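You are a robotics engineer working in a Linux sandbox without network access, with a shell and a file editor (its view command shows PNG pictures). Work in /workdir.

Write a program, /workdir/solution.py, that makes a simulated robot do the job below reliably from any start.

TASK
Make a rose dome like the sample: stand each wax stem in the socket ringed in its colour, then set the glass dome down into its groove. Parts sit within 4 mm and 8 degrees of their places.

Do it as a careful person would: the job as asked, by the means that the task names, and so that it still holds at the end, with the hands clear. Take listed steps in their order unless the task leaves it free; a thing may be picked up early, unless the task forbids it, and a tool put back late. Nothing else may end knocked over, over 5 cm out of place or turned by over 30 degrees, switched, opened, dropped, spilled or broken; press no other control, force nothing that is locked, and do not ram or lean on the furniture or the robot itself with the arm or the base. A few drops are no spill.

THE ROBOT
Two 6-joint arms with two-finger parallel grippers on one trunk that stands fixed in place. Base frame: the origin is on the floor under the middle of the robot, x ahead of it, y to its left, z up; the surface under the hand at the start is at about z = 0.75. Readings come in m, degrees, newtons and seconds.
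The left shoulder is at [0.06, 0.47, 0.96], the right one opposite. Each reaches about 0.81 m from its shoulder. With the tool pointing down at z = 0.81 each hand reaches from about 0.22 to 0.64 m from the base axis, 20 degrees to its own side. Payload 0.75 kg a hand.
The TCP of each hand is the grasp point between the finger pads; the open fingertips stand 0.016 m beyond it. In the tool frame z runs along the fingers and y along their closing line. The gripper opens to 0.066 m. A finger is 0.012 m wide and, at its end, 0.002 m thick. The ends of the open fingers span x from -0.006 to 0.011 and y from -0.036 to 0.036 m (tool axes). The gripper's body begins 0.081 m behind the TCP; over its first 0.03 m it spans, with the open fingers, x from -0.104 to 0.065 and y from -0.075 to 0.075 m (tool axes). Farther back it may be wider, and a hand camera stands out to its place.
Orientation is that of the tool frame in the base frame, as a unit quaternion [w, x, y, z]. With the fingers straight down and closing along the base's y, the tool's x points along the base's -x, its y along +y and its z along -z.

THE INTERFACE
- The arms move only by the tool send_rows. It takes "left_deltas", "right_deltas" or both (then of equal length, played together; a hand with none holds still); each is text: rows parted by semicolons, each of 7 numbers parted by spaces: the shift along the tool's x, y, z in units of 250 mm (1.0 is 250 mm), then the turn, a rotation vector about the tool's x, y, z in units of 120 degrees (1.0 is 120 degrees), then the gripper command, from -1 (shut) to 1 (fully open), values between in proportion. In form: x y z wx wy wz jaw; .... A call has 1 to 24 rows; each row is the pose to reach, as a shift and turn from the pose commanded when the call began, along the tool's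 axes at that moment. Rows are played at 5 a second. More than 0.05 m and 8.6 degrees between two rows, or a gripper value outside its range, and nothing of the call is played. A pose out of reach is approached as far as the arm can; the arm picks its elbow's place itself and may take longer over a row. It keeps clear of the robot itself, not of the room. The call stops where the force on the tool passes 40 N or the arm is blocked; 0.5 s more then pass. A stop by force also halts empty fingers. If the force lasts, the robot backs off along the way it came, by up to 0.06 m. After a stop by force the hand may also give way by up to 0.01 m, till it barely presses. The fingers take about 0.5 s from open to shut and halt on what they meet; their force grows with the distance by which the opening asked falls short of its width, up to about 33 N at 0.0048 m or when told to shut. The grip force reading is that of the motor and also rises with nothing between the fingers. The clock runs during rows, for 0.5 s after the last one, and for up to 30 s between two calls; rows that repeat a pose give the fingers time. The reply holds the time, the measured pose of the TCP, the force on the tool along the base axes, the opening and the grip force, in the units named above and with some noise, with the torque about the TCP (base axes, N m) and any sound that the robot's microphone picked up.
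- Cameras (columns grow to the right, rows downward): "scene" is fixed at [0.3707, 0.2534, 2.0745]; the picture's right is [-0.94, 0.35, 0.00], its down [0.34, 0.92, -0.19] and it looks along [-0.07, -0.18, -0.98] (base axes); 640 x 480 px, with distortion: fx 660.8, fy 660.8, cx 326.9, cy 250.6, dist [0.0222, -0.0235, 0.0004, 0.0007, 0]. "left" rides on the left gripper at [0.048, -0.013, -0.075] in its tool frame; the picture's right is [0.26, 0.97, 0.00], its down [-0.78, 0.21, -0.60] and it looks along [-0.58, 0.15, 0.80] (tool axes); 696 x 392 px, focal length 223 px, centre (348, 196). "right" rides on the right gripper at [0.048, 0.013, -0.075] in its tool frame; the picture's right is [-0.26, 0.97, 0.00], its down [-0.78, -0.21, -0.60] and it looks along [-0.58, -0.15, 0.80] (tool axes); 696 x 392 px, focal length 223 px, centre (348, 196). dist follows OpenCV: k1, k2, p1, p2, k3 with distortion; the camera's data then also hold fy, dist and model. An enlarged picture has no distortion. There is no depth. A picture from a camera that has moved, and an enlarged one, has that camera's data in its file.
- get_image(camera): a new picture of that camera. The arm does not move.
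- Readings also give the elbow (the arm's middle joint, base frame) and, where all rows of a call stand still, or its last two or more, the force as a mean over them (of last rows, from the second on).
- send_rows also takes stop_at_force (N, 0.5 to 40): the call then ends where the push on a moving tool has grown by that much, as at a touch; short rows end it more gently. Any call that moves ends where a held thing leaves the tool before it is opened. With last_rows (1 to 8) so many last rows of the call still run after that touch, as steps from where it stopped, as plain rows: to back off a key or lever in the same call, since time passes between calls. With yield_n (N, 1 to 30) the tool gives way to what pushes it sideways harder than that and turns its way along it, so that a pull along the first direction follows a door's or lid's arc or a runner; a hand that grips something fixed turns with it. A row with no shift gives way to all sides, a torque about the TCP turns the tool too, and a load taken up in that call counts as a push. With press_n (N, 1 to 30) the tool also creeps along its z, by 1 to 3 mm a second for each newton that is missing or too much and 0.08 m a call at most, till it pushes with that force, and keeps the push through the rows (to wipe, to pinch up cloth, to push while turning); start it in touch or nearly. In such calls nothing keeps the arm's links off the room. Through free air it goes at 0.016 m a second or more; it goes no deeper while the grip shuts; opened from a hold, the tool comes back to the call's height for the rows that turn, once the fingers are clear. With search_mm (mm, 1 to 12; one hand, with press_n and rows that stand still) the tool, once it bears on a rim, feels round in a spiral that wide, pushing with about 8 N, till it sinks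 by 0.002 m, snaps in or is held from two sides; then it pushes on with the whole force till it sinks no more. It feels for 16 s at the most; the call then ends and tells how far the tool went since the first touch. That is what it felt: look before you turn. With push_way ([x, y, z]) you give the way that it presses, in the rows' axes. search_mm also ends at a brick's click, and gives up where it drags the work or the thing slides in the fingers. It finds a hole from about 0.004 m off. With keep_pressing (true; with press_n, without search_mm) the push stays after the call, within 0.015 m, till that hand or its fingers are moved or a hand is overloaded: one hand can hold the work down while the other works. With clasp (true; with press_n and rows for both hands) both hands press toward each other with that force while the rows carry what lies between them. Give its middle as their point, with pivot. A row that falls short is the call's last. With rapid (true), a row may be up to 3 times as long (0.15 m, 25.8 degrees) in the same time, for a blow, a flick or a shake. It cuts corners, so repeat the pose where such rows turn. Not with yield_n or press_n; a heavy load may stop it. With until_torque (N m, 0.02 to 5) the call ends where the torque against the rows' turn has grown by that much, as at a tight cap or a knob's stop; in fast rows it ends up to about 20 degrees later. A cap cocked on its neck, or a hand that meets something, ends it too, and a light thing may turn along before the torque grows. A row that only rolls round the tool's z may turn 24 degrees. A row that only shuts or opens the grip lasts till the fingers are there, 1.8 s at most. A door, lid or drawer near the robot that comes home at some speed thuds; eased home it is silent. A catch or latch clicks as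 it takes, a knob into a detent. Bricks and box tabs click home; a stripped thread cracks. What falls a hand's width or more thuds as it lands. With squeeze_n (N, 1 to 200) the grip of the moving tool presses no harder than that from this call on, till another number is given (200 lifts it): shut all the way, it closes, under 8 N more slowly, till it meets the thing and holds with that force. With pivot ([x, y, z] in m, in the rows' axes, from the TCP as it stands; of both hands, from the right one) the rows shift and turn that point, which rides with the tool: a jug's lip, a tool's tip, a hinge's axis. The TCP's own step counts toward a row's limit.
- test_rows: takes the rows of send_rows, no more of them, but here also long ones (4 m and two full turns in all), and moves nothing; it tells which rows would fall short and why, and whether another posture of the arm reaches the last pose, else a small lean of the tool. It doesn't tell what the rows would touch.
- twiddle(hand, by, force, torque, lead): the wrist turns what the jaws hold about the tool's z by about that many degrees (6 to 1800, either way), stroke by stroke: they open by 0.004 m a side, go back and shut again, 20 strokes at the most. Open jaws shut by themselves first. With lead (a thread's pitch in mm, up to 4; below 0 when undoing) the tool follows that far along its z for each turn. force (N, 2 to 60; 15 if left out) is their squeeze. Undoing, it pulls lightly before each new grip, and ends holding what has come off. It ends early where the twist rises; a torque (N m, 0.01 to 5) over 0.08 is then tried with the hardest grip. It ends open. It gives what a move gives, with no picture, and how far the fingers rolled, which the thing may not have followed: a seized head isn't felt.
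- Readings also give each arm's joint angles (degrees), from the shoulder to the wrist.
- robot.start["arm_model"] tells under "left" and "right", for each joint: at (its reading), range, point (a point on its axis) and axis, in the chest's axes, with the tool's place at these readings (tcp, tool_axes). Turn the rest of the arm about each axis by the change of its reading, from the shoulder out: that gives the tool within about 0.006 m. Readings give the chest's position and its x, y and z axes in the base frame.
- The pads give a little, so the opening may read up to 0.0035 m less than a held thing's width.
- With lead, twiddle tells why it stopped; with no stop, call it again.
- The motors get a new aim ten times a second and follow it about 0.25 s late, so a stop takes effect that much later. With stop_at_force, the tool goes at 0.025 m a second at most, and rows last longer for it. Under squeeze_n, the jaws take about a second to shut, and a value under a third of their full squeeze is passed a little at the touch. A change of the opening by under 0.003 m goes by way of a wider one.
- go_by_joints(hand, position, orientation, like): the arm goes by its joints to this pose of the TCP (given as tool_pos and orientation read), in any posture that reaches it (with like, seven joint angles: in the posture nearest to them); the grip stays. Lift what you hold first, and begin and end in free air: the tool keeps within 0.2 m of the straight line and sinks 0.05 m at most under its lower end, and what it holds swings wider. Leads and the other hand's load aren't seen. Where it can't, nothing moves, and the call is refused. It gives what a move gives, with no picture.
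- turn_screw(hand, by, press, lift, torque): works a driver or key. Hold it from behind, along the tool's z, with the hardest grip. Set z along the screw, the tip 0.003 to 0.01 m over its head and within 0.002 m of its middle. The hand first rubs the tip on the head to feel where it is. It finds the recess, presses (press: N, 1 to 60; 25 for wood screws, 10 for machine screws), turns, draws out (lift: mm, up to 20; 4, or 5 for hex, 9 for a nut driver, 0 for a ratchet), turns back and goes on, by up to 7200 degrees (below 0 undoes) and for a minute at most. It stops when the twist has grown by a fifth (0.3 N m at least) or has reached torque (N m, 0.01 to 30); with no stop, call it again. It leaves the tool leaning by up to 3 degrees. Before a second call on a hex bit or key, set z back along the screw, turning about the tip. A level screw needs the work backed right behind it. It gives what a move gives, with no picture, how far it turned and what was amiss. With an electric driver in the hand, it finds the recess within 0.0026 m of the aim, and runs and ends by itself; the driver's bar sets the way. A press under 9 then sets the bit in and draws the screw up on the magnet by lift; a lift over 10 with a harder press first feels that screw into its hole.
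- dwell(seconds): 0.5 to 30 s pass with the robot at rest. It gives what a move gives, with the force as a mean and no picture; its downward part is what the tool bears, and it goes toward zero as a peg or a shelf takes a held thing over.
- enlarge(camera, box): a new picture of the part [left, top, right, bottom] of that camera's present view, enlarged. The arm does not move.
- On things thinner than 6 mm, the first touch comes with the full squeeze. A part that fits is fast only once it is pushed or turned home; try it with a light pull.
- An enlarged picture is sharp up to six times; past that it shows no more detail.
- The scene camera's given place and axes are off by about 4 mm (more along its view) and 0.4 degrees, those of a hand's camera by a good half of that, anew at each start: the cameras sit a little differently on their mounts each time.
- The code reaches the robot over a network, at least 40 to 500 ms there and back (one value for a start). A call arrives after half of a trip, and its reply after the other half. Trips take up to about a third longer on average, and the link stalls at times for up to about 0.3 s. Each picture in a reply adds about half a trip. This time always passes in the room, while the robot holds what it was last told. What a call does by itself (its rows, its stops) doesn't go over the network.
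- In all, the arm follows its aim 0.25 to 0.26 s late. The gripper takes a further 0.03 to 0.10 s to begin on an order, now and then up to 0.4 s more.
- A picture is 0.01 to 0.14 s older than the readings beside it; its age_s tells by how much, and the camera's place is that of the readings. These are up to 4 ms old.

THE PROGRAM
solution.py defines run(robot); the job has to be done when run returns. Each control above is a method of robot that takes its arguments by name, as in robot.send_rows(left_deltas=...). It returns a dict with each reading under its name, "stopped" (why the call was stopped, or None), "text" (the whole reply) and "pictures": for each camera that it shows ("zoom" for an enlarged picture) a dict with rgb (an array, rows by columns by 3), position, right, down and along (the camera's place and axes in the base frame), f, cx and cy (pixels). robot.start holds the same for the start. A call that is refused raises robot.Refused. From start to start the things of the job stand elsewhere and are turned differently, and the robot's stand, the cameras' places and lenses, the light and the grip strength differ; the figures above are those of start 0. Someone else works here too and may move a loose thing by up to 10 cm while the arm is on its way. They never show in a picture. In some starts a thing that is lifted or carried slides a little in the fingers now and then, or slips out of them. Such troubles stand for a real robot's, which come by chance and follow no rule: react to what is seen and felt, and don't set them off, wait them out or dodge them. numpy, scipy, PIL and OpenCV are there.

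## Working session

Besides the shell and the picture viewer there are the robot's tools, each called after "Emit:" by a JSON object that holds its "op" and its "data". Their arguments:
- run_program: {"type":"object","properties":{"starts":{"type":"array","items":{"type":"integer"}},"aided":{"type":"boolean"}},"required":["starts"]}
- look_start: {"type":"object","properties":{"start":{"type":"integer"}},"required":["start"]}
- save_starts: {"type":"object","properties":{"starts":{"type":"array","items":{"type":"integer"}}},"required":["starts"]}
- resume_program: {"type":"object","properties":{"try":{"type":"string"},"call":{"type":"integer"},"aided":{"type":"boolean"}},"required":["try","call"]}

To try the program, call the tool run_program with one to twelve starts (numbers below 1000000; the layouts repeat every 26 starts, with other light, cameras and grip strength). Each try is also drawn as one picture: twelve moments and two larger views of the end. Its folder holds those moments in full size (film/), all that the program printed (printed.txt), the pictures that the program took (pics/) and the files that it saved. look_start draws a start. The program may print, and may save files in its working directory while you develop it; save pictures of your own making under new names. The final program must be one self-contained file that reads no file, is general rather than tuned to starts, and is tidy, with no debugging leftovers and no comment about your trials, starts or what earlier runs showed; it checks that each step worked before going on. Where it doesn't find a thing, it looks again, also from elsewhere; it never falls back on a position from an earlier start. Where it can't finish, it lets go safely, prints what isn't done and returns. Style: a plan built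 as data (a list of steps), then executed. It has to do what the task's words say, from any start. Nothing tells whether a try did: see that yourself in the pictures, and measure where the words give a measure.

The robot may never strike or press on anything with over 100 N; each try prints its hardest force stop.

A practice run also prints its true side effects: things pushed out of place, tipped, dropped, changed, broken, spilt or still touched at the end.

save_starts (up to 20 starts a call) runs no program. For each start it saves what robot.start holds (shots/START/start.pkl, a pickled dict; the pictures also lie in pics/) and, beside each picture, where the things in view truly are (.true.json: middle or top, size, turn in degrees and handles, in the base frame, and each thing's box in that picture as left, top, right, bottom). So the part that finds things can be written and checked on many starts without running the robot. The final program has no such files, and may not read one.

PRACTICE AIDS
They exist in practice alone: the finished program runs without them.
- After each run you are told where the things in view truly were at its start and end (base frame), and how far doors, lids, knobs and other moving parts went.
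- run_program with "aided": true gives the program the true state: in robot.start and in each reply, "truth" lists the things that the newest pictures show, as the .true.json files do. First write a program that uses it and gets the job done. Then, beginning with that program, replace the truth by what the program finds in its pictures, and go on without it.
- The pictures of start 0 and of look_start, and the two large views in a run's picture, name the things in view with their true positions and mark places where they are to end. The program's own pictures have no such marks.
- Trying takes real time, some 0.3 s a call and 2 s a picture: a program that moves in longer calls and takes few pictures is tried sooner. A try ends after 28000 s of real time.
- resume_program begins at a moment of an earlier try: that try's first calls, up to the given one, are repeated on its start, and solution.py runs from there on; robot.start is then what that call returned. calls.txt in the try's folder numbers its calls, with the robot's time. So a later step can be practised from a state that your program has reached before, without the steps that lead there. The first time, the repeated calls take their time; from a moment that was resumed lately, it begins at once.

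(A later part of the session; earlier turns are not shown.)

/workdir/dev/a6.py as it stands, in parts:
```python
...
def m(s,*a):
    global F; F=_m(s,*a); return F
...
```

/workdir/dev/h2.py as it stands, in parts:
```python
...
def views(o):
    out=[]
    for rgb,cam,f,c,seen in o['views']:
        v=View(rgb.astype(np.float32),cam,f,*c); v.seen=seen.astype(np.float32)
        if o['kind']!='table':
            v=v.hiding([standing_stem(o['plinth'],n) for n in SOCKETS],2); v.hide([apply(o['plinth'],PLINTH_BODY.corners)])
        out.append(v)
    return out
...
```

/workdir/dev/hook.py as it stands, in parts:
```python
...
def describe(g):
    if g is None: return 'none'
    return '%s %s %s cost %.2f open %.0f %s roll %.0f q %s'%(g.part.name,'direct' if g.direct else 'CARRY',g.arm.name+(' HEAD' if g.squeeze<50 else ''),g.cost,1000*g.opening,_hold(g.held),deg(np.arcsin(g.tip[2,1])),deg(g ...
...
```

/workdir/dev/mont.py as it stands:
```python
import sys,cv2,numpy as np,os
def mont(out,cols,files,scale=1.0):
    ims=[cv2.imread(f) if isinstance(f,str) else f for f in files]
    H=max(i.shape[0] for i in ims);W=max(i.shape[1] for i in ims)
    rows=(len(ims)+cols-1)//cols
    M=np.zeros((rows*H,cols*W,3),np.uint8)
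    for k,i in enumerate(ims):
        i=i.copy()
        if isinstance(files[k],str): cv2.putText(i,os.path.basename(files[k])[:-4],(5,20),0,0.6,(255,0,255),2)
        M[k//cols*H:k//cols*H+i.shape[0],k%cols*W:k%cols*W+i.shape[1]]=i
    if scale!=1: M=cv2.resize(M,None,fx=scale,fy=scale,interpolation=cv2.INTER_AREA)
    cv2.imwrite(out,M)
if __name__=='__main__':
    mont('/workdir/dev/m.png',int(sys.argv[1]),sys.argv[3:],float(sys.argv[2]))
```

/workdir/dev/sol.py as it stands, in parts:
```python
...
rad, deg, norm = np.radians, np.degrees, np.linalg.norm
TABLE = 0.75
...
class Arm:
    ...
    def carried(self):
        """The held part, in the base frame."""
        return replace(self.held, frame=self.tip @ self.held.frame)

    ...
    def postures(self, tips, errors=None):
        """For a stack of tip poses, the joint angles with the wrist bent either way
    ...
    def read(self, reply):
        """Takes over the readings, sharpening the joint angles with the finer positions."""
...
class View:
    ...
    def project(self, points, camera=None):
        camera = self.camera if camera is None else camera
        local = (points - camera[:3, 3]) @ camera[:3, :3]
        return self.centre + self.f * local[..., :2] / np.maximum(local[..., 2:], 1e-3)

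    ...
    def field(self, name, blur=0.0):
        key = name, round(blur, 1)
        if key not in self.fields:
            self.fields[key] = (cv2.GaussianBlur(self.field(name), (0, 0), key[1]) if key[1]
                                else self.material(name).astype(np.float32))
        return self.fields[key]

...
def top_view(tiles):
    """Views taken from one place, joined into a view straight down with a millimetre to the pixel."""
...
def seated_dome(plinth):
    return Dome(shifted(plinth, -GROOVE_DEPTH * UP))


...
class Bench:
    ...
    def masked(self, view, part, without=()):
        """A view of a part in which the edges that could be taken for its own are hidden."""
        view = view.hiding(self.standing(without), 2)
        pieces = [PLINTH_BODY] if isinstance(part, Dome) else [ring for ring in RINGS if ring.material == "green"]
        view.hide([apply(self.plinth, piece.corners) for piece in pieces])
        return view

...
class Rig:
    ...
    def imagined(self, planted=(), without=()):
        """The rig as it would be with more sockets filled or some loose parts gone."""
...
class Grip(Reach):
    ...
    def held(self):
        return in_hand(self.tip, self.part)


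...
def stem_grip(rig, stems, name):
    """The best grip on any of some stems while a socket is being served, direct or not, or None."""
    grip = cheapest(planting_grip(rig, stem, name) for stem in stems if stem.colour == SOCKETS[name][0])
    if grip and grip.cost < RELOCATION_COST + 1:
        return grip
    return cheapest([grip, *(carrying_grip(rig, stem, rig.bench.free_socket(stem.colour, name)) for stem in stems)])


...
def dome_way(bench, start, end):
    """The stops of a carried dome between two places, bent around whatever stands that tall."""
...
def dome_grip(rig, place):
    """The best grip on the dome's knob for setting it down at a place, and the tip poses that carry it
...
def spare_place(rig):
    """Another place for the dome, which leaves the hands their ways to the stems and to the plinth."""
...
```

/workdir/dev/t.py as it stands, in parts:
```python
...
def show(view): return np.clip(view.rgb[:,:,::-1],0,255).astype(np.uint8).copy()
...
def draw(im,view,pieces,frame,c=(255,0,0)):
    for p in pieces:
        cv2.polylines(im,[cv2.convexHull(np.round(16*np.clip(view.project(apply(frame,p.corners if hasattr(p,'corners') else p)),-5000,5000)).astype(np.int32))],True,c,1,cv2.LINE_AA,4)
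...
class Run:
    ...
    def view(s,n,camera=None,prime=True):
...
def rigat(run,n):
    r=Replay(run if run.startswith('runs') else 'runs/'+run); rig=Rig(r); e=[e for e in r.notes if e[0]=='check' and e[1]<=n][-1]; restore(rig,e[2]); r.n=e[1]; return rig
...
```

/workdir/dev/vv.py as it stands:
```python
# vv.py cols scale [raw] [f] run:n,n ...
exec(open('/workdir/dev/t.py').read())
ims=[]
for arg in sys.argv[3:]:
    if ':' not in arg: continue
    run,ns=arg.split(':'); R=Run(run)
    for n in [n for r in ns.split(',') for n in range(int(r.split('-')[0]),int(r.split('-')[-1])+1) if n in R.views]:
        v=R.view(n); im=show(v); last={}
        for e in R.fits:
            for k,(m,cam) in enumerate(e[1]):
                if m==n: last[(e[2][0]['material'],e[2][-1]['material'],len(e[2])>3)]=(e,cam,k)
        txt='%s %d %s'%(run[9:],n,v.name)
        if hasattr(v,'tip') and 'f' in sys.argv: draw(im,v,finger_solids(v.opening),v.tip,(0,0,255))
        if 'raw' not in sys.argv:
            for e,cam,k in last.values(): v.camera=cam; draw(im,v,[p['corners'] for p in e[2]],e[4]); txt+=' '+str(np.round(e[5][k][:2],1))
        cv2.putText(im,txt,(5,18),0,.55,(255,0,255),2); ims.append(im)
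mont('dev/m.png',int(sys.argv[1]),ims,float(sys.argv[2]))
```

```bash
cd /workdir; grep -v -E "^\[[0-9 ]+\]  {3,}" runs/027_start112/trace.txt | grep -v -E "LOCATE|sighted|stands|sink|  held" | cut -c1-200
```

```text
[10 10] survey [500.4  23.1] dome [ 539.7 -179.9] [('r', 345, 259), ('y', 598, 202), ('p', 405, 60), ('g', 469, 398), ('g', 616, -40), ('g', 377, -60)]
[10 10] order ['right sprig', 'left sprig', 'red rose', 'pink rose', 'front sprig', 'yellow rose']
[49 78] cal left [0.5 0.7 0.1 0.1 0.3 0.4 0.4 0.3 0.2 0.4]
[57 86] survey [500.4  23.1] dome [ 539.7 -180. ] [('r', 345, 259), ('y', 598, 202), ('p', 405, 60), ('g', 469, 398), ('g', 617, -41), ('g', 377, -60)]
[93 143] cal right [0.1 0.6 0.5 0.2 0.3 0.2 0.5 0.2 0.2 0.1]
[103 153] survey [500.3  23.1] dome [ 539.7 -180. ] [('r', 345, 259), ('y', 598, 202), ('p', 405, 60), ('g', 469, 398), ('g', 617, -41), ('g', 377, -60)]
[103 153] PLANT right sprig
[109 159] survey [500.4  23.1] dome [ 539.7 -180. ] [('r', 345, 259), ('y', 598, 202), ('p', 405, 60), ('g', 469, 398), ('g', 617, -40), ('g', 377, -60)]
[116 186]  pick green stem direct right cost 1.02 open 16 lean 66 place 16.0 bite 4.2 y 0.0 roll 0 q [  57   42   77  -15   58 -116]
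[164 265] PLANT left sprig
[178 282] survey [500.4  23.3] dome [ 539.7 -180. ] [('r', 345, 259), ('y', 598, 200), ('p', 405, 60), ('g', 469, 398), ('g', 616, -40)]
[186 308]  pick green stem direct left cost 2.13 open 16 lean 60 place 18.0 bite 2.0 y 0.0 roll -0 q [ 13  36  89  -7  72 -25]
[214 356]   setback: the green stem has shifted in the fingers
[214 356] CLEAR_HANDS
[222 368] LAY_DOWN left sprig
[234 389] PLANT left sprig
[240 391] survey [500.4  23.3] dome [ 539.7 -180. ] [('r', 345, 259), ('y', 598, 202), ('p', 405, 60), ('g', 589, 321), ('g', 617, -40)]
[247 416]  pick green stem direct left cost 1.74 open 16 lean 60 place 14.0 bite 2.7 y 0.0 roll 0 q [ 7 44 73 27 58 92]
[297 494] PLANT red rose
[310 509] survey [500.5  23.4] dome [ 539.7 -179.9] [('r', 345, 259), ('y', 598, 202), ('p', 405, 60), ('g', 617, -40)]
[320 539]  pick red stem direct left cost 1.24 open 16 lean 60 place 68.5 bite 4.1 y 0.0 roll -0 q [ 29  28 103  12  65  21]
[332 559] REFUSED go_by_joints it found no way there; nothing moved
[359 602]   setback: the plinth is not where it was seen
[371 620] PLANT pink rose
[385 638] survey [500.3  23.4] dome [ 539.7 -179.9] [('y', 598, 202), ('p', 405, 60), ('g', 617, -41)]
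[392 663]  pick pink stem direct left cost 0.00 open 16 lean 66 place 36.5 bite 5.0 y 0.0 roll -0 q [ 52  54  52  -5  85 -32]
[404 685] REFUSED go_by_joints it found no way there; nothing moved
[444 747] PLANT front sprig
[456 762] survey [500.4  23.3] dome [ 539.7 -180. ] [('y', 597, 202), ('g', 617, -41)]
[456 762] SET_DOME_ASIDE
[456 762] FETCH_DOME
[465 796]  pick dome direct right cost 0.13 open 66 lean -35 place 157.0 bite 11.0 y 0.0 roll 0 q [  45   27   77  -37   63 -113]
[479 827] SET_DOME_DOWN
[518 882] survey [500.5  23.2] dome [ 405.9 -482.2] [('y', 598, 202), ('g', 617, -41)]
[527 904]  pick green stem CARRY right cost 6.34 open 16 lean -70 place 16.0 bite 1.5 y 0.0 roll 44 q [ 46  55  64 -51  32 147]
[540 929] LAY_DOWN front sprig
[582 988] survey [500.7  23. ] dome [ 405.8 -482.6] [('y', 598, 202), ('g', 537, -175)]
[591 1007]  pick green stem direct right cost 1.06 open 16 lean 66 place 16.0 bite 3.3 y 0.0 roll 0 q [  37   47   68  -15   57 -133]
[603 1029] REFUSED go_by_joints it found no way there; nothing moved
[641 1094] PLANT yellow rose
[678 1145] survey [499.9  23.1] dome [ 405.7 -482.1] [('y', 598, 202)]
[687 1162]  pick yellow stem direct left cost 1.24 open 16 lean 54 place 19.2 bite 3.3 y 0.0 roll 0 q [ 24  43  76  10  36 165]
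[697 1179] REFUSED go_by_joints it found no way there; nothing moved
[698 1182] REFUSED go_by_joints it found no way there; nothing moved
[698 1182] REFUSED go_by_joints it found no way there; nothing moved
[750 1256] CHECK_STEMS
[786 1304] survey [501.5  22.4] dome [ 406.1 -482.2] []
[786 1304] UNCONFIRMED
[818 1351] COVER
[852 1395] survey [500.6  21.9] dome [ 405.8 -481.9] []
[852 1395] FETCH_DOME
[852 1395]   setback: neither hand can carry the dome
[852 1395] CLEAR_HANDS
[856 1401] COVER
[886 1439] survey [500.9  23.3] dome [ 406.3 -482.2] []
[886 1439] CHECK_STEMS
[916 1477] survey [500.3  23.3] dome [ 406.1 -482.2] []
[916 1477] UNCONFIRMED
[933 1500] FETCH_DOME
[933 1500]   setback: neither hand can carry the dome
[933 1500] CLEAR_HANDS
[942 1513] COVER
[972 1552] survey [500.4  22.7] dome [ 405.7 -482.8] []
[972 1552] CHECK_STEMS
[1002 1592] survey [501.2  22.4] dome [ 406.  -482.3] []
[1002 1592] UNCONFIRMED
[1019 1616] FETCH_DOME
[1019 1616]   setback: neither hand can carry the dome
[1019 1616] CLEAR_HANDS
[1028 1629] COVER
[1058 1666] survey [500.5  22.5] dome [ 405.9 -482.5] []
[1058 1666] CHECK_STEMS
[1088 1706] survey [500.8  23.2] dome [ 406.3 -482.1] []
[1088 1706] UNCONFIRMED
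[1118 1752] FETCH_DOME
[1118 1752]   setback: neither hand can carry the dome
[1118 1752] CLEAR_HANDS
[1126 1765] COVER
[1156 1803] survey [500.5  22.7] dome [ 406.5 -482.5] []
[1156 1803] CHECK_STEMS
[1186 1841] survey [500.5  22.4] dome [ 405.9 -481.8] []
[1186 1841] UNCONFIRMED
[1204 1866] FETCH_DOME
[1204 1866]   setback: neither hand can carry the dome
[1204 1866] CLEAR_HANDS
[1214 1882] COVER
[1244 1918] survey [499.7  23.7] dome [ 406.4 -482.1] []
[1244 1918] CHECK_STEMS
[1274 1957] survey [500.2  23.3] dome [ 406.5 -482.6] []
[1274 1957] UNCONFIRMED
[1288 1978] FETCH_DOME
[1288 1978]   setback: neither hand can carry the dome
[1288 1978] CLEAR_HANDS
```

```bash
cd /workdir; for r in 100 108 109 110 112 117; do echo == $r; grep -E "pick|held|sighted|setback|sink" runs/027_start$r/trace.txt | grep -B5 -E "setback.*(shifted|not to be seen)" | cut -c1-190; done
```

```text
== 100
[333 516]  pick pink stem direct left cost 0.09 open 16 lean 72 place 36.5 bite 5.0 y 0.0 roll 10 q [ 42  54  53 -13  69 -57]
[345 532]   held lean 72 place 37.1 bite 5.4 y 0.0 0.0024
[362 568]   sighted False lean 72 place 37.1 bite 5.4 y 0.0 foot [-25.6  23.7  25.9] tilt [-0.1 -0.4]
[373 594]   sighted False lean 72 place 37.1 bite 5.4 y 0.0 foot [-25.9  24.2  24.7] tilt [ 0.  -0.5]
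[386 622]   sighted False lean 72 place 37.1 bite 5.4 y 0.0 foot [-26.   24.3  24. ] tilt [ 0.  -0.5]
[386 622]   setback: the pink stem is not to be seen in the fingers
== 108
[415 736]   sighted True lean 73 place 35.4 bite 4.7 y 0.1 foot [-0.3  0.6 10.6] tilt [0.1 0.2]
[420 746]   sink True
[452 799]  pick green stem direct left cost 2.76 open 17 lean 69 place 15.9 bite 2.9 y 0.0 roll 10 q [ 26  61  40 -16  85 -27]
[464 819]   held lean 69 place 17.8 bite -0.2 y 0.0 0.0025
[482 854]   sighted True lean 78 place 16.6 bite 2.5 y 0.1 foot [-51.1  37.3  31.2] tilt [ 7.6 -5.8]
[482 854]   setback: the green stem has shifted in the fingers
== 109
[334 555]   sighted True lean 54 place 57.4 bite 6.1 y 0.0 foot [-0.5 -0.4 11.6] tilt [-0.2  0.1]
[340 566]   sink True
[375 621]  pick pink stem direct left cost 2.01 open 24 lean 70 place 22.6 bite 3.5 y 0.0 roll -0 q [ 18  35  88  -5  64 -39]
[385 639]   held lean 70 place 23.2 bite 3.6 y 0.0 0.0028
[403 676]   sighted True lean 71 place 7.0 bite 1.7 y 1.0 foot [-24.2  22.1  43.3] tilt [ 0.4 -2.2]
[403 676]   setback: the pink stem has shifted in the fingers
[439 737]  pick pink stem direct left cost 0.07 open 16 lean 72 place 29.7 bite 4.8 y 0.0 roll -0 q [ 32  39  82  -7  64 -60]
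[450 754]   held lean 72 place 30.6 bite 4.8 y 0.0 0.0028
[470 789]   sighted False lean 72 place 30.6 bite 4.8 y 0.0 foot [-25.2  23.6  26.3] tilt [ 0.2 -0.4]
[480 813]   sighted False lean 72 place 30.6 bite 4.8 y 0.0 foot [-25.6  24.   25.1] tilt [ 0.2 -0.6]
[492 840]   sighted False lean 72 place 30.6 bite 4.8 y 0.0 foot [-25.9  23.9  24.7] tilt [ 0.3 -0.7]
[492 840]   setback: the pink stem is not to be seen in the fingers
== 110
[234 360]   sighted True lean 67 place 16.9 bite 3.2 y 0.6 foot [ 1.5 -0.2  8.9] tilt [0.  0.2]
[239 369]   sink True
[274 423]  pick red stem direct left cost 0.49 open 16 lean 54 place 58.0 bite 5.0 y 0.0 roll -0 q [ 46  37  90 -40  39 -99]
[288 447]   held lean 54 place 57.3 bite 5.8 y 0.0 0.0029
[304 480]   sighted True lean 85 place 54.5 bite 3.8 y 0.4 foot [-29.2   9.6  49.3] tilt [29.5 -3. ]
[304 480]   setback: the red stem has shifted in the fingers
== 112
[152 247]   sighted True lean 67 place 16.7 bite 4.2 y -0.3 foot [-1.2 -0.2 10.1] tilt [-0.   0.2]
[156 255]   sink True
[186 308]  pick green stem direct left cost 2.13 open 16 lean 60 place 18.0 bite 2.0 y 0.0 roll -0 q [ 13  36  89  -7  72 -25]
[198 328]   held lean 60 place 18.8 bite 2.7 y 0.0 0.0028
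[214 356]   sighted True lean 72 place 17.2 bite 7.2 y 0.4 foot [-32.8  28.3  41.8] tilt [11. -5.]
[214 356]   setback: the green stem has shifted in the fingers
== 117
[444 796]   sighted False lean 54 place 45.2 bite 4.4 y 0.1 foot [0.3 0.5 9.9] tilt [-0.3  0.1]
[448 805]   sink True
[476 869]  pick yellow stem direct left cost 3.36 open 17 lean 56 place 15.9 bite 2.9 y 0.0 roll -10 q [64 59 43 19 80 48]
[485 892]   held lean 56 place 17.1 bite 2.5 y 0.0 0.0025
[504 930]   sighted True lean 60 place 16.5 bite 2.1 y 0.1 foot [-19.8  48.4  40.3] tilt [ 1.9 -3.8]
[504 930]   setback: the yellow stem has shifted in the fingers
```

```bash
cd /workdir; sed -n '/^\[333 /,/^\[390 /p' runs/027_start100/trace.txt | cut -c1-200; python3 dev/vv.py 3 0.7 027_start100:358-362,370-372,383-385 027_start109:467-469
```

```text
[333 516]    measure pink stem d [ 1.3  1.3 -1.2] 0.8 z 0.8 [1.  0.8 1.  1. ]
[333 516]  pick pink stem direct left cost 0.09 open 16 lean 72 place 36.5 bite 5.0 y 0.0 roll 10 q [ 42  54  53 -13  69 -57]
[340 525]       glide [ 0.5 -1.8  2.1] 
[341 526]       settle [-0.2 -0.1 -1.8] 
[342 528]       glide [-0.4 -1.4  2.4] 
[345 532]       glide [ 0.5  0.7 -2. ] 
[345 532]   held lean 72 place 37.1 bite 5.4 y 0.0 0.0024
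[347 537] REFUSED go_by_joints it found no way there; nothing moved
[356 563]     plinth right [-0.5  0.5 -0.1] 0.1 [1.  1.  1.  1.  1.  1.  0.9]
[362 568]     plinth left [-0.6  0.5  0.1] 0.1 [0.  0.4 1.  1.  1.  1.  0.8]
[362 568]    measure pink stem d [-18.5  17.5  -5.4] 22.0 z 48.4 [0.1 0.  0.5 0. ]
[362 568]   sighted False lean 72 place 37.1 bite 5.4 y 0.0 foot [-25.6  23.7  25.9] tilt [-0.1 -0.4]
[367 590]     plinth right [-1.  -1.2  0.7] -0.1 [1.  1.  1.  1.  1.  1.  0.7]
[373 594]     plinth left [-1.   0.3  0. ] 0.2 [0.  0.4 1.  1.  1.  1.  0.7]
[373 594]    measure pink stem d [-5.7  5.9 -8.6] 0.3 z 43.8 [0.  0.  0.6 0. ]
[373 594]   sighted False lean 72 place 37.1 bite 5.4 y 0.0 foot [-25.9  24.2  24.7] tilt [ 0.  -0.5]
[380 618]     plinth right [0.1 0.1 1. ] 0.1 [0.  1.  1.  0.8 1.  1.  1. ]
[386 622]     plinth left [-0.5  0.5  0.5] 0.1 [0.  0.4 1.  1.  1.  1.  0.7]
[386 622]    measure pink stem d [-3.8  4.6 -6.4] 0.3 z 45.5 [0.  0.  0.6 0. ]
[386 622]   sighted False lean 72 place 37.1 bite 5.4 y 0.0 foot [-26.   24.3  24. ] tilt [ 0.  -0.5]
[386 622]   setback: the pink stem is not to be seen in the fingers
[386 622] CLEAR_HANDS
[394 633] LAY_DOWN pink rose
[395 635] REFUSED go_by_joints it found no way there; nothing moved
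[397 638] REFUSED go_by_joints it found no way there; nothing moved
[400 643]       glide [ 0.9 -4.   4.2] 
[404 649]       glide [-0.6 -0.2 -1.8] 
[407 654] PLANT pink rose
[413 656] survey [405.7 -21.5] dome [ 497.9 -176.5] [('y', 335, 339), ('p', 495, 247), ('g', 342, -118)]
[413 656] LOCATE
[422 673]    measure pink stem d [ 0.8 -0.3 -0.7] 0.2 z 1.3 [1.  0.8 1.  0.8]
[422 673]  pick pink stem direct left cost 0.08 open 16 lean 60 place 29.7 bite 4.3 y 0.0 roll 0 q [20 33 96 28 45 95]
[429 685]       glide [0.4 0.8 1. ] 
[429 685]       settle [0.4 0.8 1. ] 
[430 686]       glide [0.3 1.1 2.4] 
[434 692]       glide [-1.4  0.2 -1.8] 
[434 692]   held lean 60 place 29.3 bite 3.6 y 0.0 0.0024
[441 718]     plinth right [-0.6 -0.2  0.9] -0.1 [1. 1. 1. 0. 1. 1. 1.]
[447 722]     plinth left [-0.8 -0.1 -0.1] 0.0 [0.  0.9 1.  1.  1.  1.  0.7]
[447 722]    measure pink stem d [-0.4  0.4  0.6] 0.3 z 64.9 [1.  1.  1.  0.6]
[447 722]   sighted True lean 60 place 28.8 bite 4.0 y 0.3 foot [-35.2 -19.4  37.3] tilt [ 0.1 -0.8]
[448 726]       glide [-1.2  0.4 -0.8] foot [-1.3  0.5  9.2] tilt [ 0.3 -0.3]
[451 728]     plinth right [-0.5 -0.3  1.3] 0.2 [1.  1.  1.  0.  0.9 1.  1. ]
[457 733]     plinth left [-0.3  0.1  0.6] 0.1 [0.  0.9 1.  1.  1.  0.9 0.8]
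[457 733]    measure pink stem d [-0.3 -0.   0.5] 0.1 z 37.4 [0.9 1.  1.  0.3]
[457 733]   sighted True lean 60 place 28.5 bite 4.4 y 0.4 foot [-1.1 -0.4  9.3] tilt [ 0.2 -0.1]
[458 735]       glide [-0.2 -0.7  1. ] foot [-0.3 -0.6  4. ] tilt [ 0.2 -0.3]
[460 738]       settle [ 0.4 -0.3 -0.1] foot [ 0.5 -0.4  2.9] tilt [-0.2  0.3]
[461 739]       glide [ 0.6 -1.   4.7] foot [ 0.7 -1.  -1.3] tilt [-0.3  0.1]
[462 742]       glide [ 0.1 -1.8 13.5] foot [ 0.6 -1.5 -2.6] tilt [-1.  -0.5]
[462 742]   sink False
[463 743]       glide [-0.6 -0.3  0.6] foot [-1.  -0.4 10.7] tilt [-0.2  0. ]
[464 745]       glide [-1.1 -0.3  0.9] foot [-1.  -0.3 10.9] tilt [-0.3  0. ]
[467 747]     plinth right [ 0.1 -1.   0.9] -0.1 [1.  0.9 1.  0.  1.  1.  1. ]
[473 751]     plinth left [-0.5 -0.8  0.1] 0.1 [0.  0.8 1.  1.  1.  1.  0.8]
[473 751]    measure pink stem d [-0.   0.2 -0.1] 0.4 z 39.0 [1.  0.9 1.  0.5]
[473 751]   sighted True lean 60 place 28.5 bite 4.1 y 0.6 foot [-1.   0.1 11.1] tilt [0.1 0.1]
[474 754]       glide [-0.9  0.3  0.9] foot [-0.9  0.3  3.9] tilt [0.1 0. ]
[475 755]       settle [-0.5  0.2 -0.8] foot [-0.6  0.2  2.2] tilt [ 0.1 -0.1]
[476 757]       glide [-0.   0.   0.7] foot [-0.1  0.2 -5.3] tilt [ 0.  -0.4]
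[477 759]       glide [ 0.1 -0.4  0.9] foot [  0.1  -0.3 -15.1] tilt [-0.  -0.2]
[477 759]   sink True
[481 766]       glide [ 0.8 -0.1 -0.2] 
[483 767]     plinth right [-0.5 -1.3  0.7] 0.4 [1.  0.9 1.  0.  1.  1.  1. ]
[485 769]    measure pink stem d [-0.6  1.5 -0.3] 2.1 z 9.7 [0.5 1. ]
[485 769]   stands pink rose True
[485 769] PLANT front sprig
[499 784] survey [406.1 -22.9] dome [ 497.9 -176.5] [('y', 335, 339), ('g', 342, -118)]
[499 784] LOCATE
[508 805]    measure green stem d [-1.   0.1 -0.6] 2.0 z 1.4 [1. 1. 1. 1.]
[508 805]  pick green stem direct right cost 1.46 open 16 lean 60 place 16.0 bite 3.5 y 0.0 roll -0 q [  55   24  111  -12   29 -143]
[515 815]       glide [-0.9 -1.6  1.3] 
[516 816]       settle [-0.1 -0.8 -1.5] 
[517 818]       glide [-0.6 -0.9  2.9] 
[521 823]       glide [ 0.  -0.9 -1.1] 
[521 823]   held lean 60 place 13.6 bite 1.9 y 0.0 0.0024
[530 851]     plinth left [-0.1  0.7  0.2] -0.1 [1.  0.8 1.  0.9 1.  0.1 1. ]
[536 856]     plinth right [0.8 0.6 0.6] 0.4 [0.  0.9 0.6 0.9 1.  0.9 0.6]
[536 856]    measure green stem d [ 1.3 -0.1 -1.8] 2.4 z 66.3 [1. 1. 0. 0.]
[536 856]   sighted True lean 58 place 15.0 bite 1.1 y 0.2 foot [-47.3  17.6  37.6] tilt [-2.6  0.6]
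[537 859]       glide [-0.2  0.1  1.5] foot [-0.2  0.  11.5] tilt [-0.1  0.1]
[540 861]     plinth left [-0.8 -0.  -0.3] 0.2 [1.  0.5 0.9 1.  1.  0.4 0.9]
[546 866]     plinth right [-0.6  0.4  0.1] -0.1 [0.  0.1 1.  1.  1.  0.5 0.7]
[546 866]    measure green stem d [-0.5 -0.2  0. ] 0.4 z 38.5 [0.9 1.  0.  0. ]
[546 866]   sighted True lean 58 place 15.3 bite 1.7 y -0.0 foot [-0.7 -1.1  9.9] tilt [0.2 0.6]
[547 868]       glide [-0.2 -1.3  0.7] foot [-0.2 -1.3  3.7] tilt [0.  0.2]
[548 869]       settle [ 0.1  0.6 -0.4] foot [0.1 0.6 2.6] tilt [ 0.1 -0.1]
[549 871]       glide [-0.4 -0.4 -0.4] foot [-0.3 -0.4 -6.4] tilt [-0.1  0.1]
[550 872]       glide [-0.3 -0.1  0.2] foot [-0.3 -0.2 -8.5] tilt [-0.  0.]
[550 872]   sink True
[554 878]       glide [ 0.8 -1.3 -0.4] 
[556 879]     plinth left [-0.6  0.  -0.6] -0.1 [0.9 1.  1.  1.  1.  0.  1. ]
[558 881]    measure green stem d [ 0.  -0.4  0. ] 0.6 z 10.6 [0.1 1. ]
[558 881]   stands front sprig True
[558 881] PLANT yellow rose
[571 895] survey [406.1 -22.8] dome [ 497.9 -176.6] [('y', 335, 339)]
[571 895] LOCATE
[579 909]    measure yellow stem d [-0.4  2.2 -0.4] 0.5 z 1.6 [1.  0.6 1.  0.7]
[579 909]  pick yellow stem direct left cost 1.62 open 16 lean 54 place 19.2 bite 3.8 y 0.0 roll -0 q [ 22  24 115   7  65  11]
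[584 917]       glide [-0.   0.7  0.8] 
[584 917]       settle [-0.   0.7  0.8] 
[585 919]       glide [1.6 0.8 2.9] 
[589 924]       glide [-0.4 -0.3 -1.3] 
[589 924]   held lean 54 place 19.7 bite 3.1 y 0.0 0.0024
[590 925] REFUSED go_by_joints it found no way there; nothing moved
[598 951]     plinth right [-0.8  0.   0.3] -0.3 [0.  1.  1.  0.6 1.  1.  0.9]
[604 955]     plinth left [-0.5  1.   0.3] 0.4 [1.  1.  1.  1.  1.  1.  0.7]
[604 955]    measure yellow stem d [-0.   0.3  0.8] 0.7 z 71.3 [1.  0.8 0.9 0. ]
[604 955]   sighted True lean 53 place 19.3 bite 3.7 y 0.1 foot [-25.6  43.6  43.5] tilt [-0.4  0.3]
[605 959]       glide [-0.3  1.9 -1. ] foot [-0.2  1.9  8.9] tilt [-0.2 -0. ]
[608 961]     plinth right [-0.8 -0.   0.5] -0.0 [0.  1.  1.  0.8 1.  1.  0.9]
[614 966]     plinth left [-0.5  0.6  0.4] 0.3 [0.  0.9 1.  1.  1.  1.  0.7]
[614 966]    measure yellow stem d [-0.2  0.2 -0.1] 0.2 z 37.0 [1.  0.6 0.8 0. ]
[614 966]   sighted True lean 53 place 19.7 bite 4.1 y 0.1 foot [0.2 0.8 9.2] tilt [-0.4  0.1]
[615 968]       glide [-0.3  1.   0. ] foot [-0.2  1.   3. ] tilt [-0.1 -0.1]
[618 972]       settle [ 1.1 -1.2  1.3] foot [ 1.1 -1.2  4.3] tilt [-0.1  0.2]
[619 974]       glide [ 0.8 -0.6  3.9] foot [ 0.8 -0.8 -2.1] tilt [-0.2  0.6]
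[620 976]       glide [ 1.1 -1.4  2.7] foot [ 1.1 -1.5 -9. ] tilt [-0.   0.4]
[620 976]   sink True
[624 982]       glide [ 0.  -2.4 -0.2] 
[626 983]     plinth right [ 0.7 -1.9  0.7] 0.0 [0.  0.9 1.  0.2 1.  0.9 0.9]
[628 985]    measure yellow stem d [-0.   0.1  4.5] 1.1 z 14.4 [0.4 0.4]
[628 985]   stands yellow rose False
[628 985]   setback: it does not show in its socket from here
[628 985] CLEAR_HANDS
[639 1000] PLANT yellow rose
[645 1003] survey [407.3 -24.6] dome [ 497.9 -176.6] []
[645 1003] UNCONFIRMED
[649 1010]     plinth left [-0.1  0.5  0. ] -0.1 [0.  0.2 0.  1.  1.  0.  0.9]
[657 1020]     plinth right [-0.1  0.9 -0.1] 0.4 [0.  1.  1.  0.  0.9 0.9 0.8]
[659 1022]    measure yellow stem d [-0.6 -2.  -1. ] 2.0 z 9.0 [0.4 0.9 0.  0.8]
[659 1022]   stands yellow rose True
[659 1022] CHECK_STEMS
[667 1028] survey [407.3 -24.6] dome [ 497.9 -176.6] []
[667 1028] UNCONFIRMED
[671 1036]     plinth left [-0.3  0.4 -0.1] -0.4 [0.  0.2 0.  1.  1.  0.  1. ]
[679 1046]     plinth right [ 0.1  0.6 -0.4] 0.3 [0.  0.  0.9 0.  1.  1.  1. ]
[681 1047]    measure green stem d [-1.   0.1 -1.6] 0.3 z 8.4 [0.  0.5 0.  0. ]
[681 1047]   stands front sprig True
[681 1047]    measure green stem d [ 0.7  0.  -0.7] 0.3 z 9.3 [0.  0.5 0.  0.1]
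[681 1047]   stands left sprig True
[681 1047]    measure pink stem d [ 0.1  0.1 -0.6] 2.3 z 9.4 [0.4 0.9 0.4 1. ]
[681 1047]   stands pink rose True
[681 1047]    measure red stem d [ 0.2 -0.4  2.6] 2.6 z 12.6 [0.6 0.6 0.3 0.5]
[681 1047]   stands red rose True
[681 1047]    measure green stem d [ 0.9 -0.2 -1. ] 0.0 z 9.0 [0.  0.9 0.  0.9]
[681 1047]   stands right sprig True
[681 1047]    measure yellow stem d [ 0.1 -1.1 -0.4] 2.1 z 9.6 [0.4 0.9 0.  0.9]
[681 1047]   stands yellow rose True
[681 1047] COVER
[689 1055] survey [407.3 -24.6] dome [ 497.9 -176.5] []
[689 1055] FETCH_DOME
[689 1055] LOCATE
[699 1070]    measure dome d [-0.4 -0.3  0.2] 0.2 z 0.2 [0.9 0.9 0.9 0.9]
[699 1070]  pick dome direct right cost 0.00 open 66 lean -25 place 157.0 bite 11.0 y 0.0 roll 0 q [  41   17   88  -18   57 -129]
[707 1081]       glide [-2.2  0.9 -1.7] 
[709 1083]       settle [ 0.1 -2.9 -0. ] 
[710 1085]       glide [-0.1 -1.  -1.5] 
[713 1091]       glide [-0.3 -0.9 -5.7] 
[713 1091]   held lean -25 place 156.4 bite 11.8 y 0.0 0.0231
[714 1094]       glide [-1.5  0.1 -1.4] 
[715 1096]       glide [-0.8 -0.9 -1.8] foot [ -1.2  -1.2 115.5] tilt [0.  0.1]
[715 1096] LOWER_DOME
[720 1106]     plinth left [-0.7  0.5  0.3] -0.1 [0.9 0.7 0.  1.  1.  0.8 1. ]
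[724 1109]    measure dome d [ 1.3 -1.3  0.2] 0.4 z 144.4 [0.7 0.  1.  1. ]
[724 1109]   sighted True lean -25 place 155.2 bite 10.6 y 0.5 foot [  0.4  -1.3 116.4] tilt [-0.2  0.3]
[725 1111]       glide [-0.1 -0.   0.5] foot [  0.2  -0.7 110.5] tilt [-0.1  0.2]
[725 1111]       settle [-0.1 -0.   0.5] foot [  0.2  -0.7 110.5] tilt [-0.1  0.2]
[728 1114]     plinth left [-0.3  0.4  0.5] -0.0 [0.8 0.8 0.  1.  1.  0.9 1. ]
[732 1116]    measure dome d [-0.   0.5  0. ] 0.2 z 139.2 [0.7 0.  1.  1. ]
[732 1116]   sighted True lean -25 place 155.2 bite 10.7 y 0.6 foot [ -0.1  -0.4 111.2] tilt [-0.1 -0. ]
[733 1120]       glide [-0.4  0.5 -1.2] foot [-0.6  0.1 68.8] tilt [0.1 0.2]
[733 1120]       settle [-0.4  0.5 -1.2] foot [-0.6  0.1 68.8] tilt [0.1 0.2]
[736 1122]     plinth left [-0.2  0.5  0.2] 0.0 [0.9 0.5 0.  1.  1.  0.9 1. ]
[740 1125]    measure dome d [-0.8  0.6  0.3] 0.4 z 95.8 [0.7 0.  1.  1. ]
[740 1125]   sighted True lean -25 place 154.8 bite 10.6 y 0.8 foot [-1.3 -0.  67.8] tilt [0.4 0. ]
[741 1129]       glide [ 0.5 -0.1  0.9] foot [ 0.6 -0.3  8.9] tilt [-0.   0.1]
[741 1129]       settle [ 0.5 -0.1  0.9] foot [ 0.6 -0.3  8.9] tilt [-0.   0.1]
[744 1131]     plinth left [ 0.2  0.2 -0.1] -0.0 [0.  0.  0.  1.  1.  1.  0.9]
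[748 1134]    measure dome d [0.3 1.1 0.3] 0.4 z 34.8 [0.9 0.  1.  0.8]
[748 1134]   sighted True lean -25 place 154.9 bite 11.0 y 0.6 foot [0.1 0.3 6.8] tilt [-0.1 -0.1]
[749 1136]       glide [-0.2  0.2 -0.7] foot [-0.4  0.1  2.3] tilt [0.1 0. ]
[749 1136]       settle [-0.2  0.2 -0.7] foot [-0.4  0.1  2.3] tilt [0.1 0. ]
[750 1139]       glide [-0.5 -0.3  2.9] foot [ -0.1  -0.  -17.1] tilt [-0.1 -0.1]
[754 1145]       glide [ 0.7 -0.8 -2.7] 
[754 1145] DOME_IS_SEATED
[756 1148] REFUSED go_by_joints it found no way there; nothing moved
[757 1150] REFUSED go_by_joints it found no way there; nothing moved
[763 1158]     plinth left [-0.1  0.1 -0.2] -0.4 [0.  0.  0.  1.  0.9 0.  0.8]
[771 1167]     plinth right [-0.6  0.9 -0. ] 0.6 [0.  0.  1.  0.8 1.  1.  0.7]
[773 1169]    measure dome d [ 0.  -0.1  0.5] 0.2 z 10.5 [0.8 1.  0.8 0.9]
[773 1169] CLEAR_HANDS
```

View /workdir/dev/m.png

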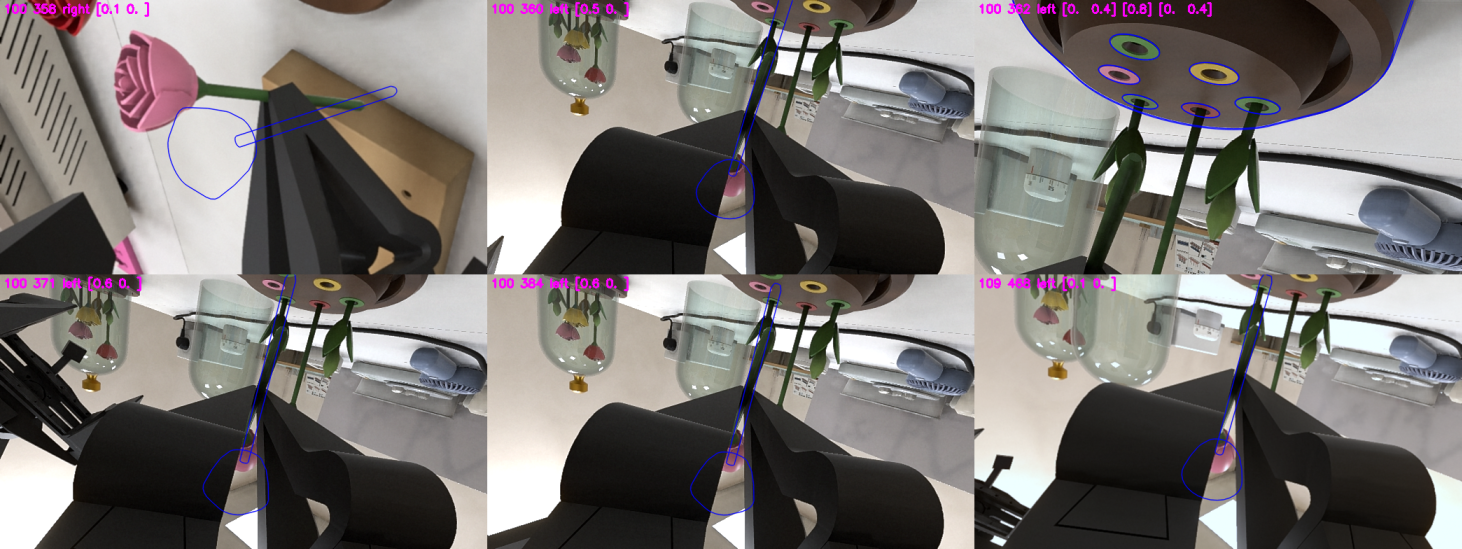

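```bash
cd /workdir; cat dev/a6.py; cat > dev/a10.py <<'E'
exec(open('/workdir/dev/t.py').read())
ims=[]
for arg in sys.argv[1:]:
    run,ns=arg.split(':'); R=Run(run)
    for n in map(int,ns.split(',')):
        rig=rigat(run,n); arm=[a for a in rig.arms if a.held][0]
        e=[e for e in R.fits if e[1][0][0]==n and len(e[1])==2][-1]
        v=rig.bench.masked(R.view(n,e[1][0][1]),arm.held); im=show(v); im[v.seen<.5]//=2
        draw(im,v,arm.carried.pieces,arm.carried.frame,(0,200,255)); draw(im,v,arm.carried.pieces,e[3],(0,0,255)); draw(im,v,arm.carried.pieces,e[4])
        ims+=[im,cv2.cvtColor((255*np.maximum(v.field('green'),.6*v.field(arm.held.colour))).astype(np.uint8),cv2.COLOR_GRAY2BGR)]
mont('dev/m.png',4,ims,.55)
E
python3 dev/a10.py 027_start100:358,369,382 027_start109:466,476,488
```

```text
# replay sight_held at the checkpoints with the present code, compare to the log
exec(open('/workdir/dev/t.py').read())
import re
np.set_printoptions(precision=1)
_m=Stem.measure
def m(s,*a):
    global F; F=_m(s,*a); return F
Stem.measure=m
for run in sys.argv[1:]:
    r=Replay('runs/'+run); R=Run(run); out=''
    T=open(f'runs/{run}/trace.txt').read()
    for e in [e for e in r.notes if e[0]=='check' and e[3]=='sight']:
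        rig=rigat(run,e[1]); arm=[a for a in rig.arms if a.held][0]
        if isinstance(arm.held,Dome): continue
        arm.grip=Grip(0,0,0,arm,None,0,STALK_WIDTHS); before=arm.held.foot
        try: ok=sight_held(rig,arm,*((0.003,0.08) if arm.carried.foot[2]<.795 else (0.005,0.015/arm.held.length)))
        except Exception as x: out+=' EXC'; continue
        n=rig.eyes.robot.n; o=re.search(r'\[%d \d+\]    measure .*? d \[(.*?)\].*\[(.*?)\]'%n,T)
        d=1000*arm.tip[:3,:3]@((inverse(arm.tip)@F.frame)[:3,3]-before); d0=np.array(o.group(1).split(),float)
        if norm(d-d0)>0.6 or not ok: out+='\n  %d %s old %s [%s] new %s %s'%(n,arm.held.colour,d0,o.group(2),d,F.support.ravel())
        else: out+='.'
    print(run,out,flush=True)
```

View /workdir/dev/m.png

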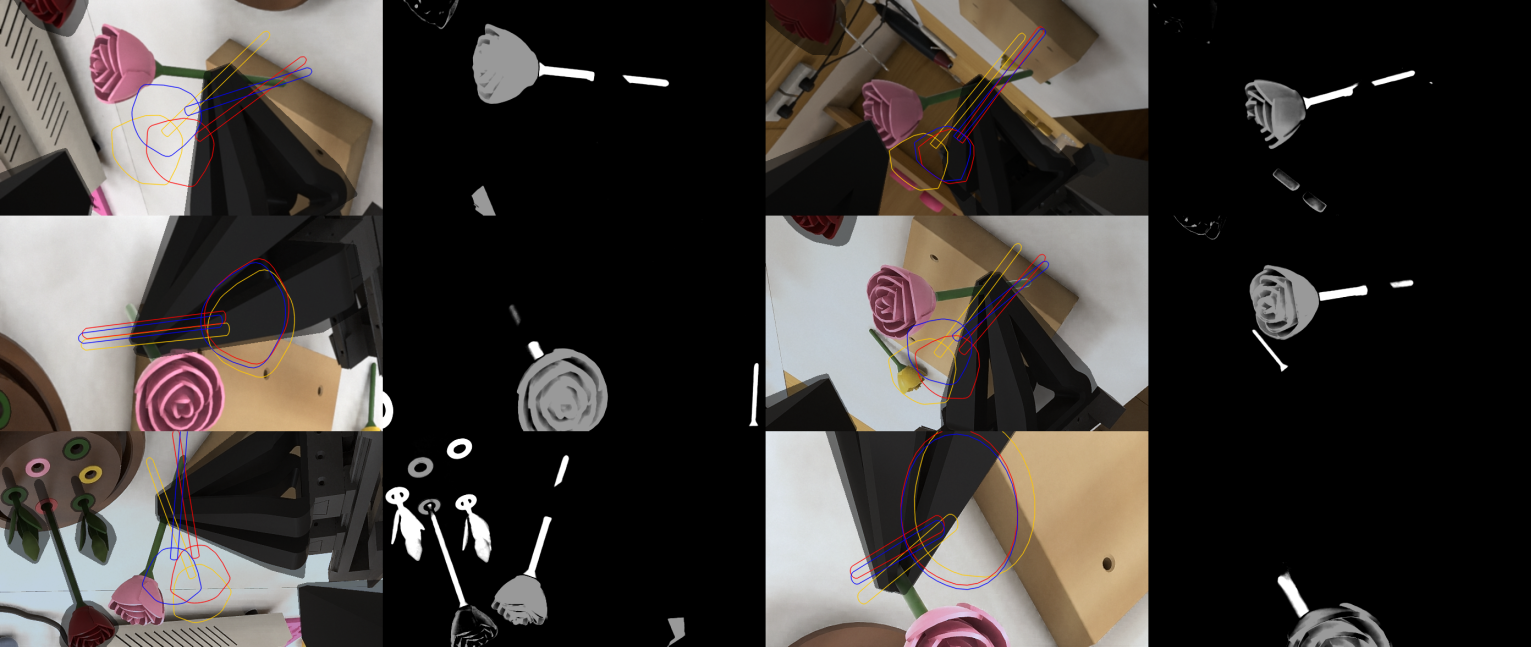

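```bash
cd /workdir; cat > dev/k9.py <<'E'
exec(open('/workdir/dev/t.py').read())
np.set_printoptions(precision=3)
rig=rigat('027_start112',852); b=rig.bench
print(b.edge,b.plinth[:3,3],b.dome.foot,[s.foot for s in b.samples],[a.shoulder for a in rig.arms])
seat=seated_dome(b.plinth).foot
print(dome_way(b,b.dome.foot,seat))
_rc=reach_costs
def reach_costs(rig,arm,stations,without,wanted=0.008):
    if arm.name=='right':
        each=np.array([_rc(rig,arm,[s,s],without,wanted)[0] for s in stations]); print(each.min(axis=1),(each<10).sum(axis=1),np.sort(each.max(axis=0))[:5])
        k=np.argmin(each.max(axis=0)); print(np.array([deg(arm.postures(s[0][k:k+1])[0]).ravel().round() for s in stations]))
    return _rc(rig,arm,stations,without,wanted)
try: dome_grip(rig,seat)
except Setback as e: print(e)
reach_costs=_rc
rig=rigat('027_start112',456); b=rig.bench
print(spare_place(rig), [describe(stem_grip(r,[s for s in b.loose if s.colour=='green'],'front sprig')) for r in (rig,rig.imagined(without=[b.dome]))])
E
OMP_NUM_THREADS=1 python3 dev/k9.py; python3 dev/vv.py 2 0.7 raw 027_start112:453-456
```

```text
0.3339409571701058 [0.501 0.022 0.778] [ 0.406 -0.482  0.75 ] [array([ 0.495, -0.322,  0.76 ])] [array([0.06, 0.47, 0.96]), array([ 0.06, -0.47,  0.96])]
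[[ 0.406 -0.482  0.894]
 [ 0.355 -0.212  0.894]
 [ 0.501  0.022  0.894]]
[0. 0. 0. 0. 0. 0.] [1260 1285 1185 1162  158  266] [0. 0. 0. 0. 0.]
[[  30.  -18.  147.  -79.   48.  -71.   30.  -18.  147.  101.  -45.  109.]
 [  23.   -4.  148.  -99.   42.  -50.   23.   -4.  148.   81.  -40.  130.]
 [  23.  -25.  133.  -62.   51. -100.   23.  -25.  133.  118.  -48.   80.]
 [  67.   -5.  115.  -62.   68.  -87.   67.   -5.  115.  118.  -65.   93.]
 [  60.   38.   51.  -47.   56. -126.   60.   38.   51.  133.  -53.   54.]
 [  60.   44.   66.  -62.   42. -104.   60.   44.   66.  118.  -40.   76.]]
neither hand can carry the dome
[ 0.404 -0.48   0.75 ] ['none', 'green stem CARRY right cost 4.75 open 16 lean -70 place 16.0 bite 2.5 y 0.0 roll 44 q [ 45  55  64 -49  30 145]']
```

View /workdir/dev/m.png

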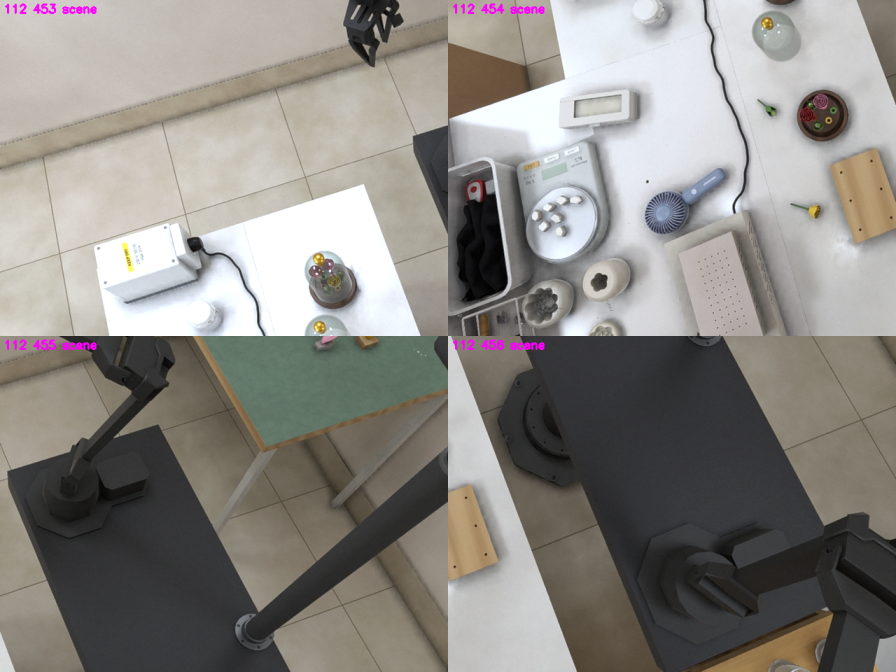

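```bash
cd /workdir; cat > dev/a11.py <<'E'
exec(open('/workdir/dev/t.py').read())
MAP_CORNER, MAP_SIZE = np.array([0.85, 0.85]), (1650, 720)
ims=[]
for run in sys.argv[1:]:
    R=Run(run); ns=[n for n in R.views if R.views[n][2]=='scene'][:4]
    top=top_view([R.view(n) for n in ns]); im=show(top)
    for y in np.arange(-.7,.81,.1):
        u=top.project(np.array([.2,y,TABLE])).astype(int); cv2.line(im,(u[0],690),(u[0],720),(255,0,255),2); cv2.putText(im,'%.1f'%y,(u[0]-30,680),0,1,(255,0,255),2)
    cv2.putText(im,run,(10,40),0,1.3,(255,0,255),3); ims.append(im)
mont('dev/m.png',3,ims,.31)
E
python3 dev/a11.py 027_start{100,101,108,109,110,112,113,114,115,116,117,118}
```

```text
(no output)
```

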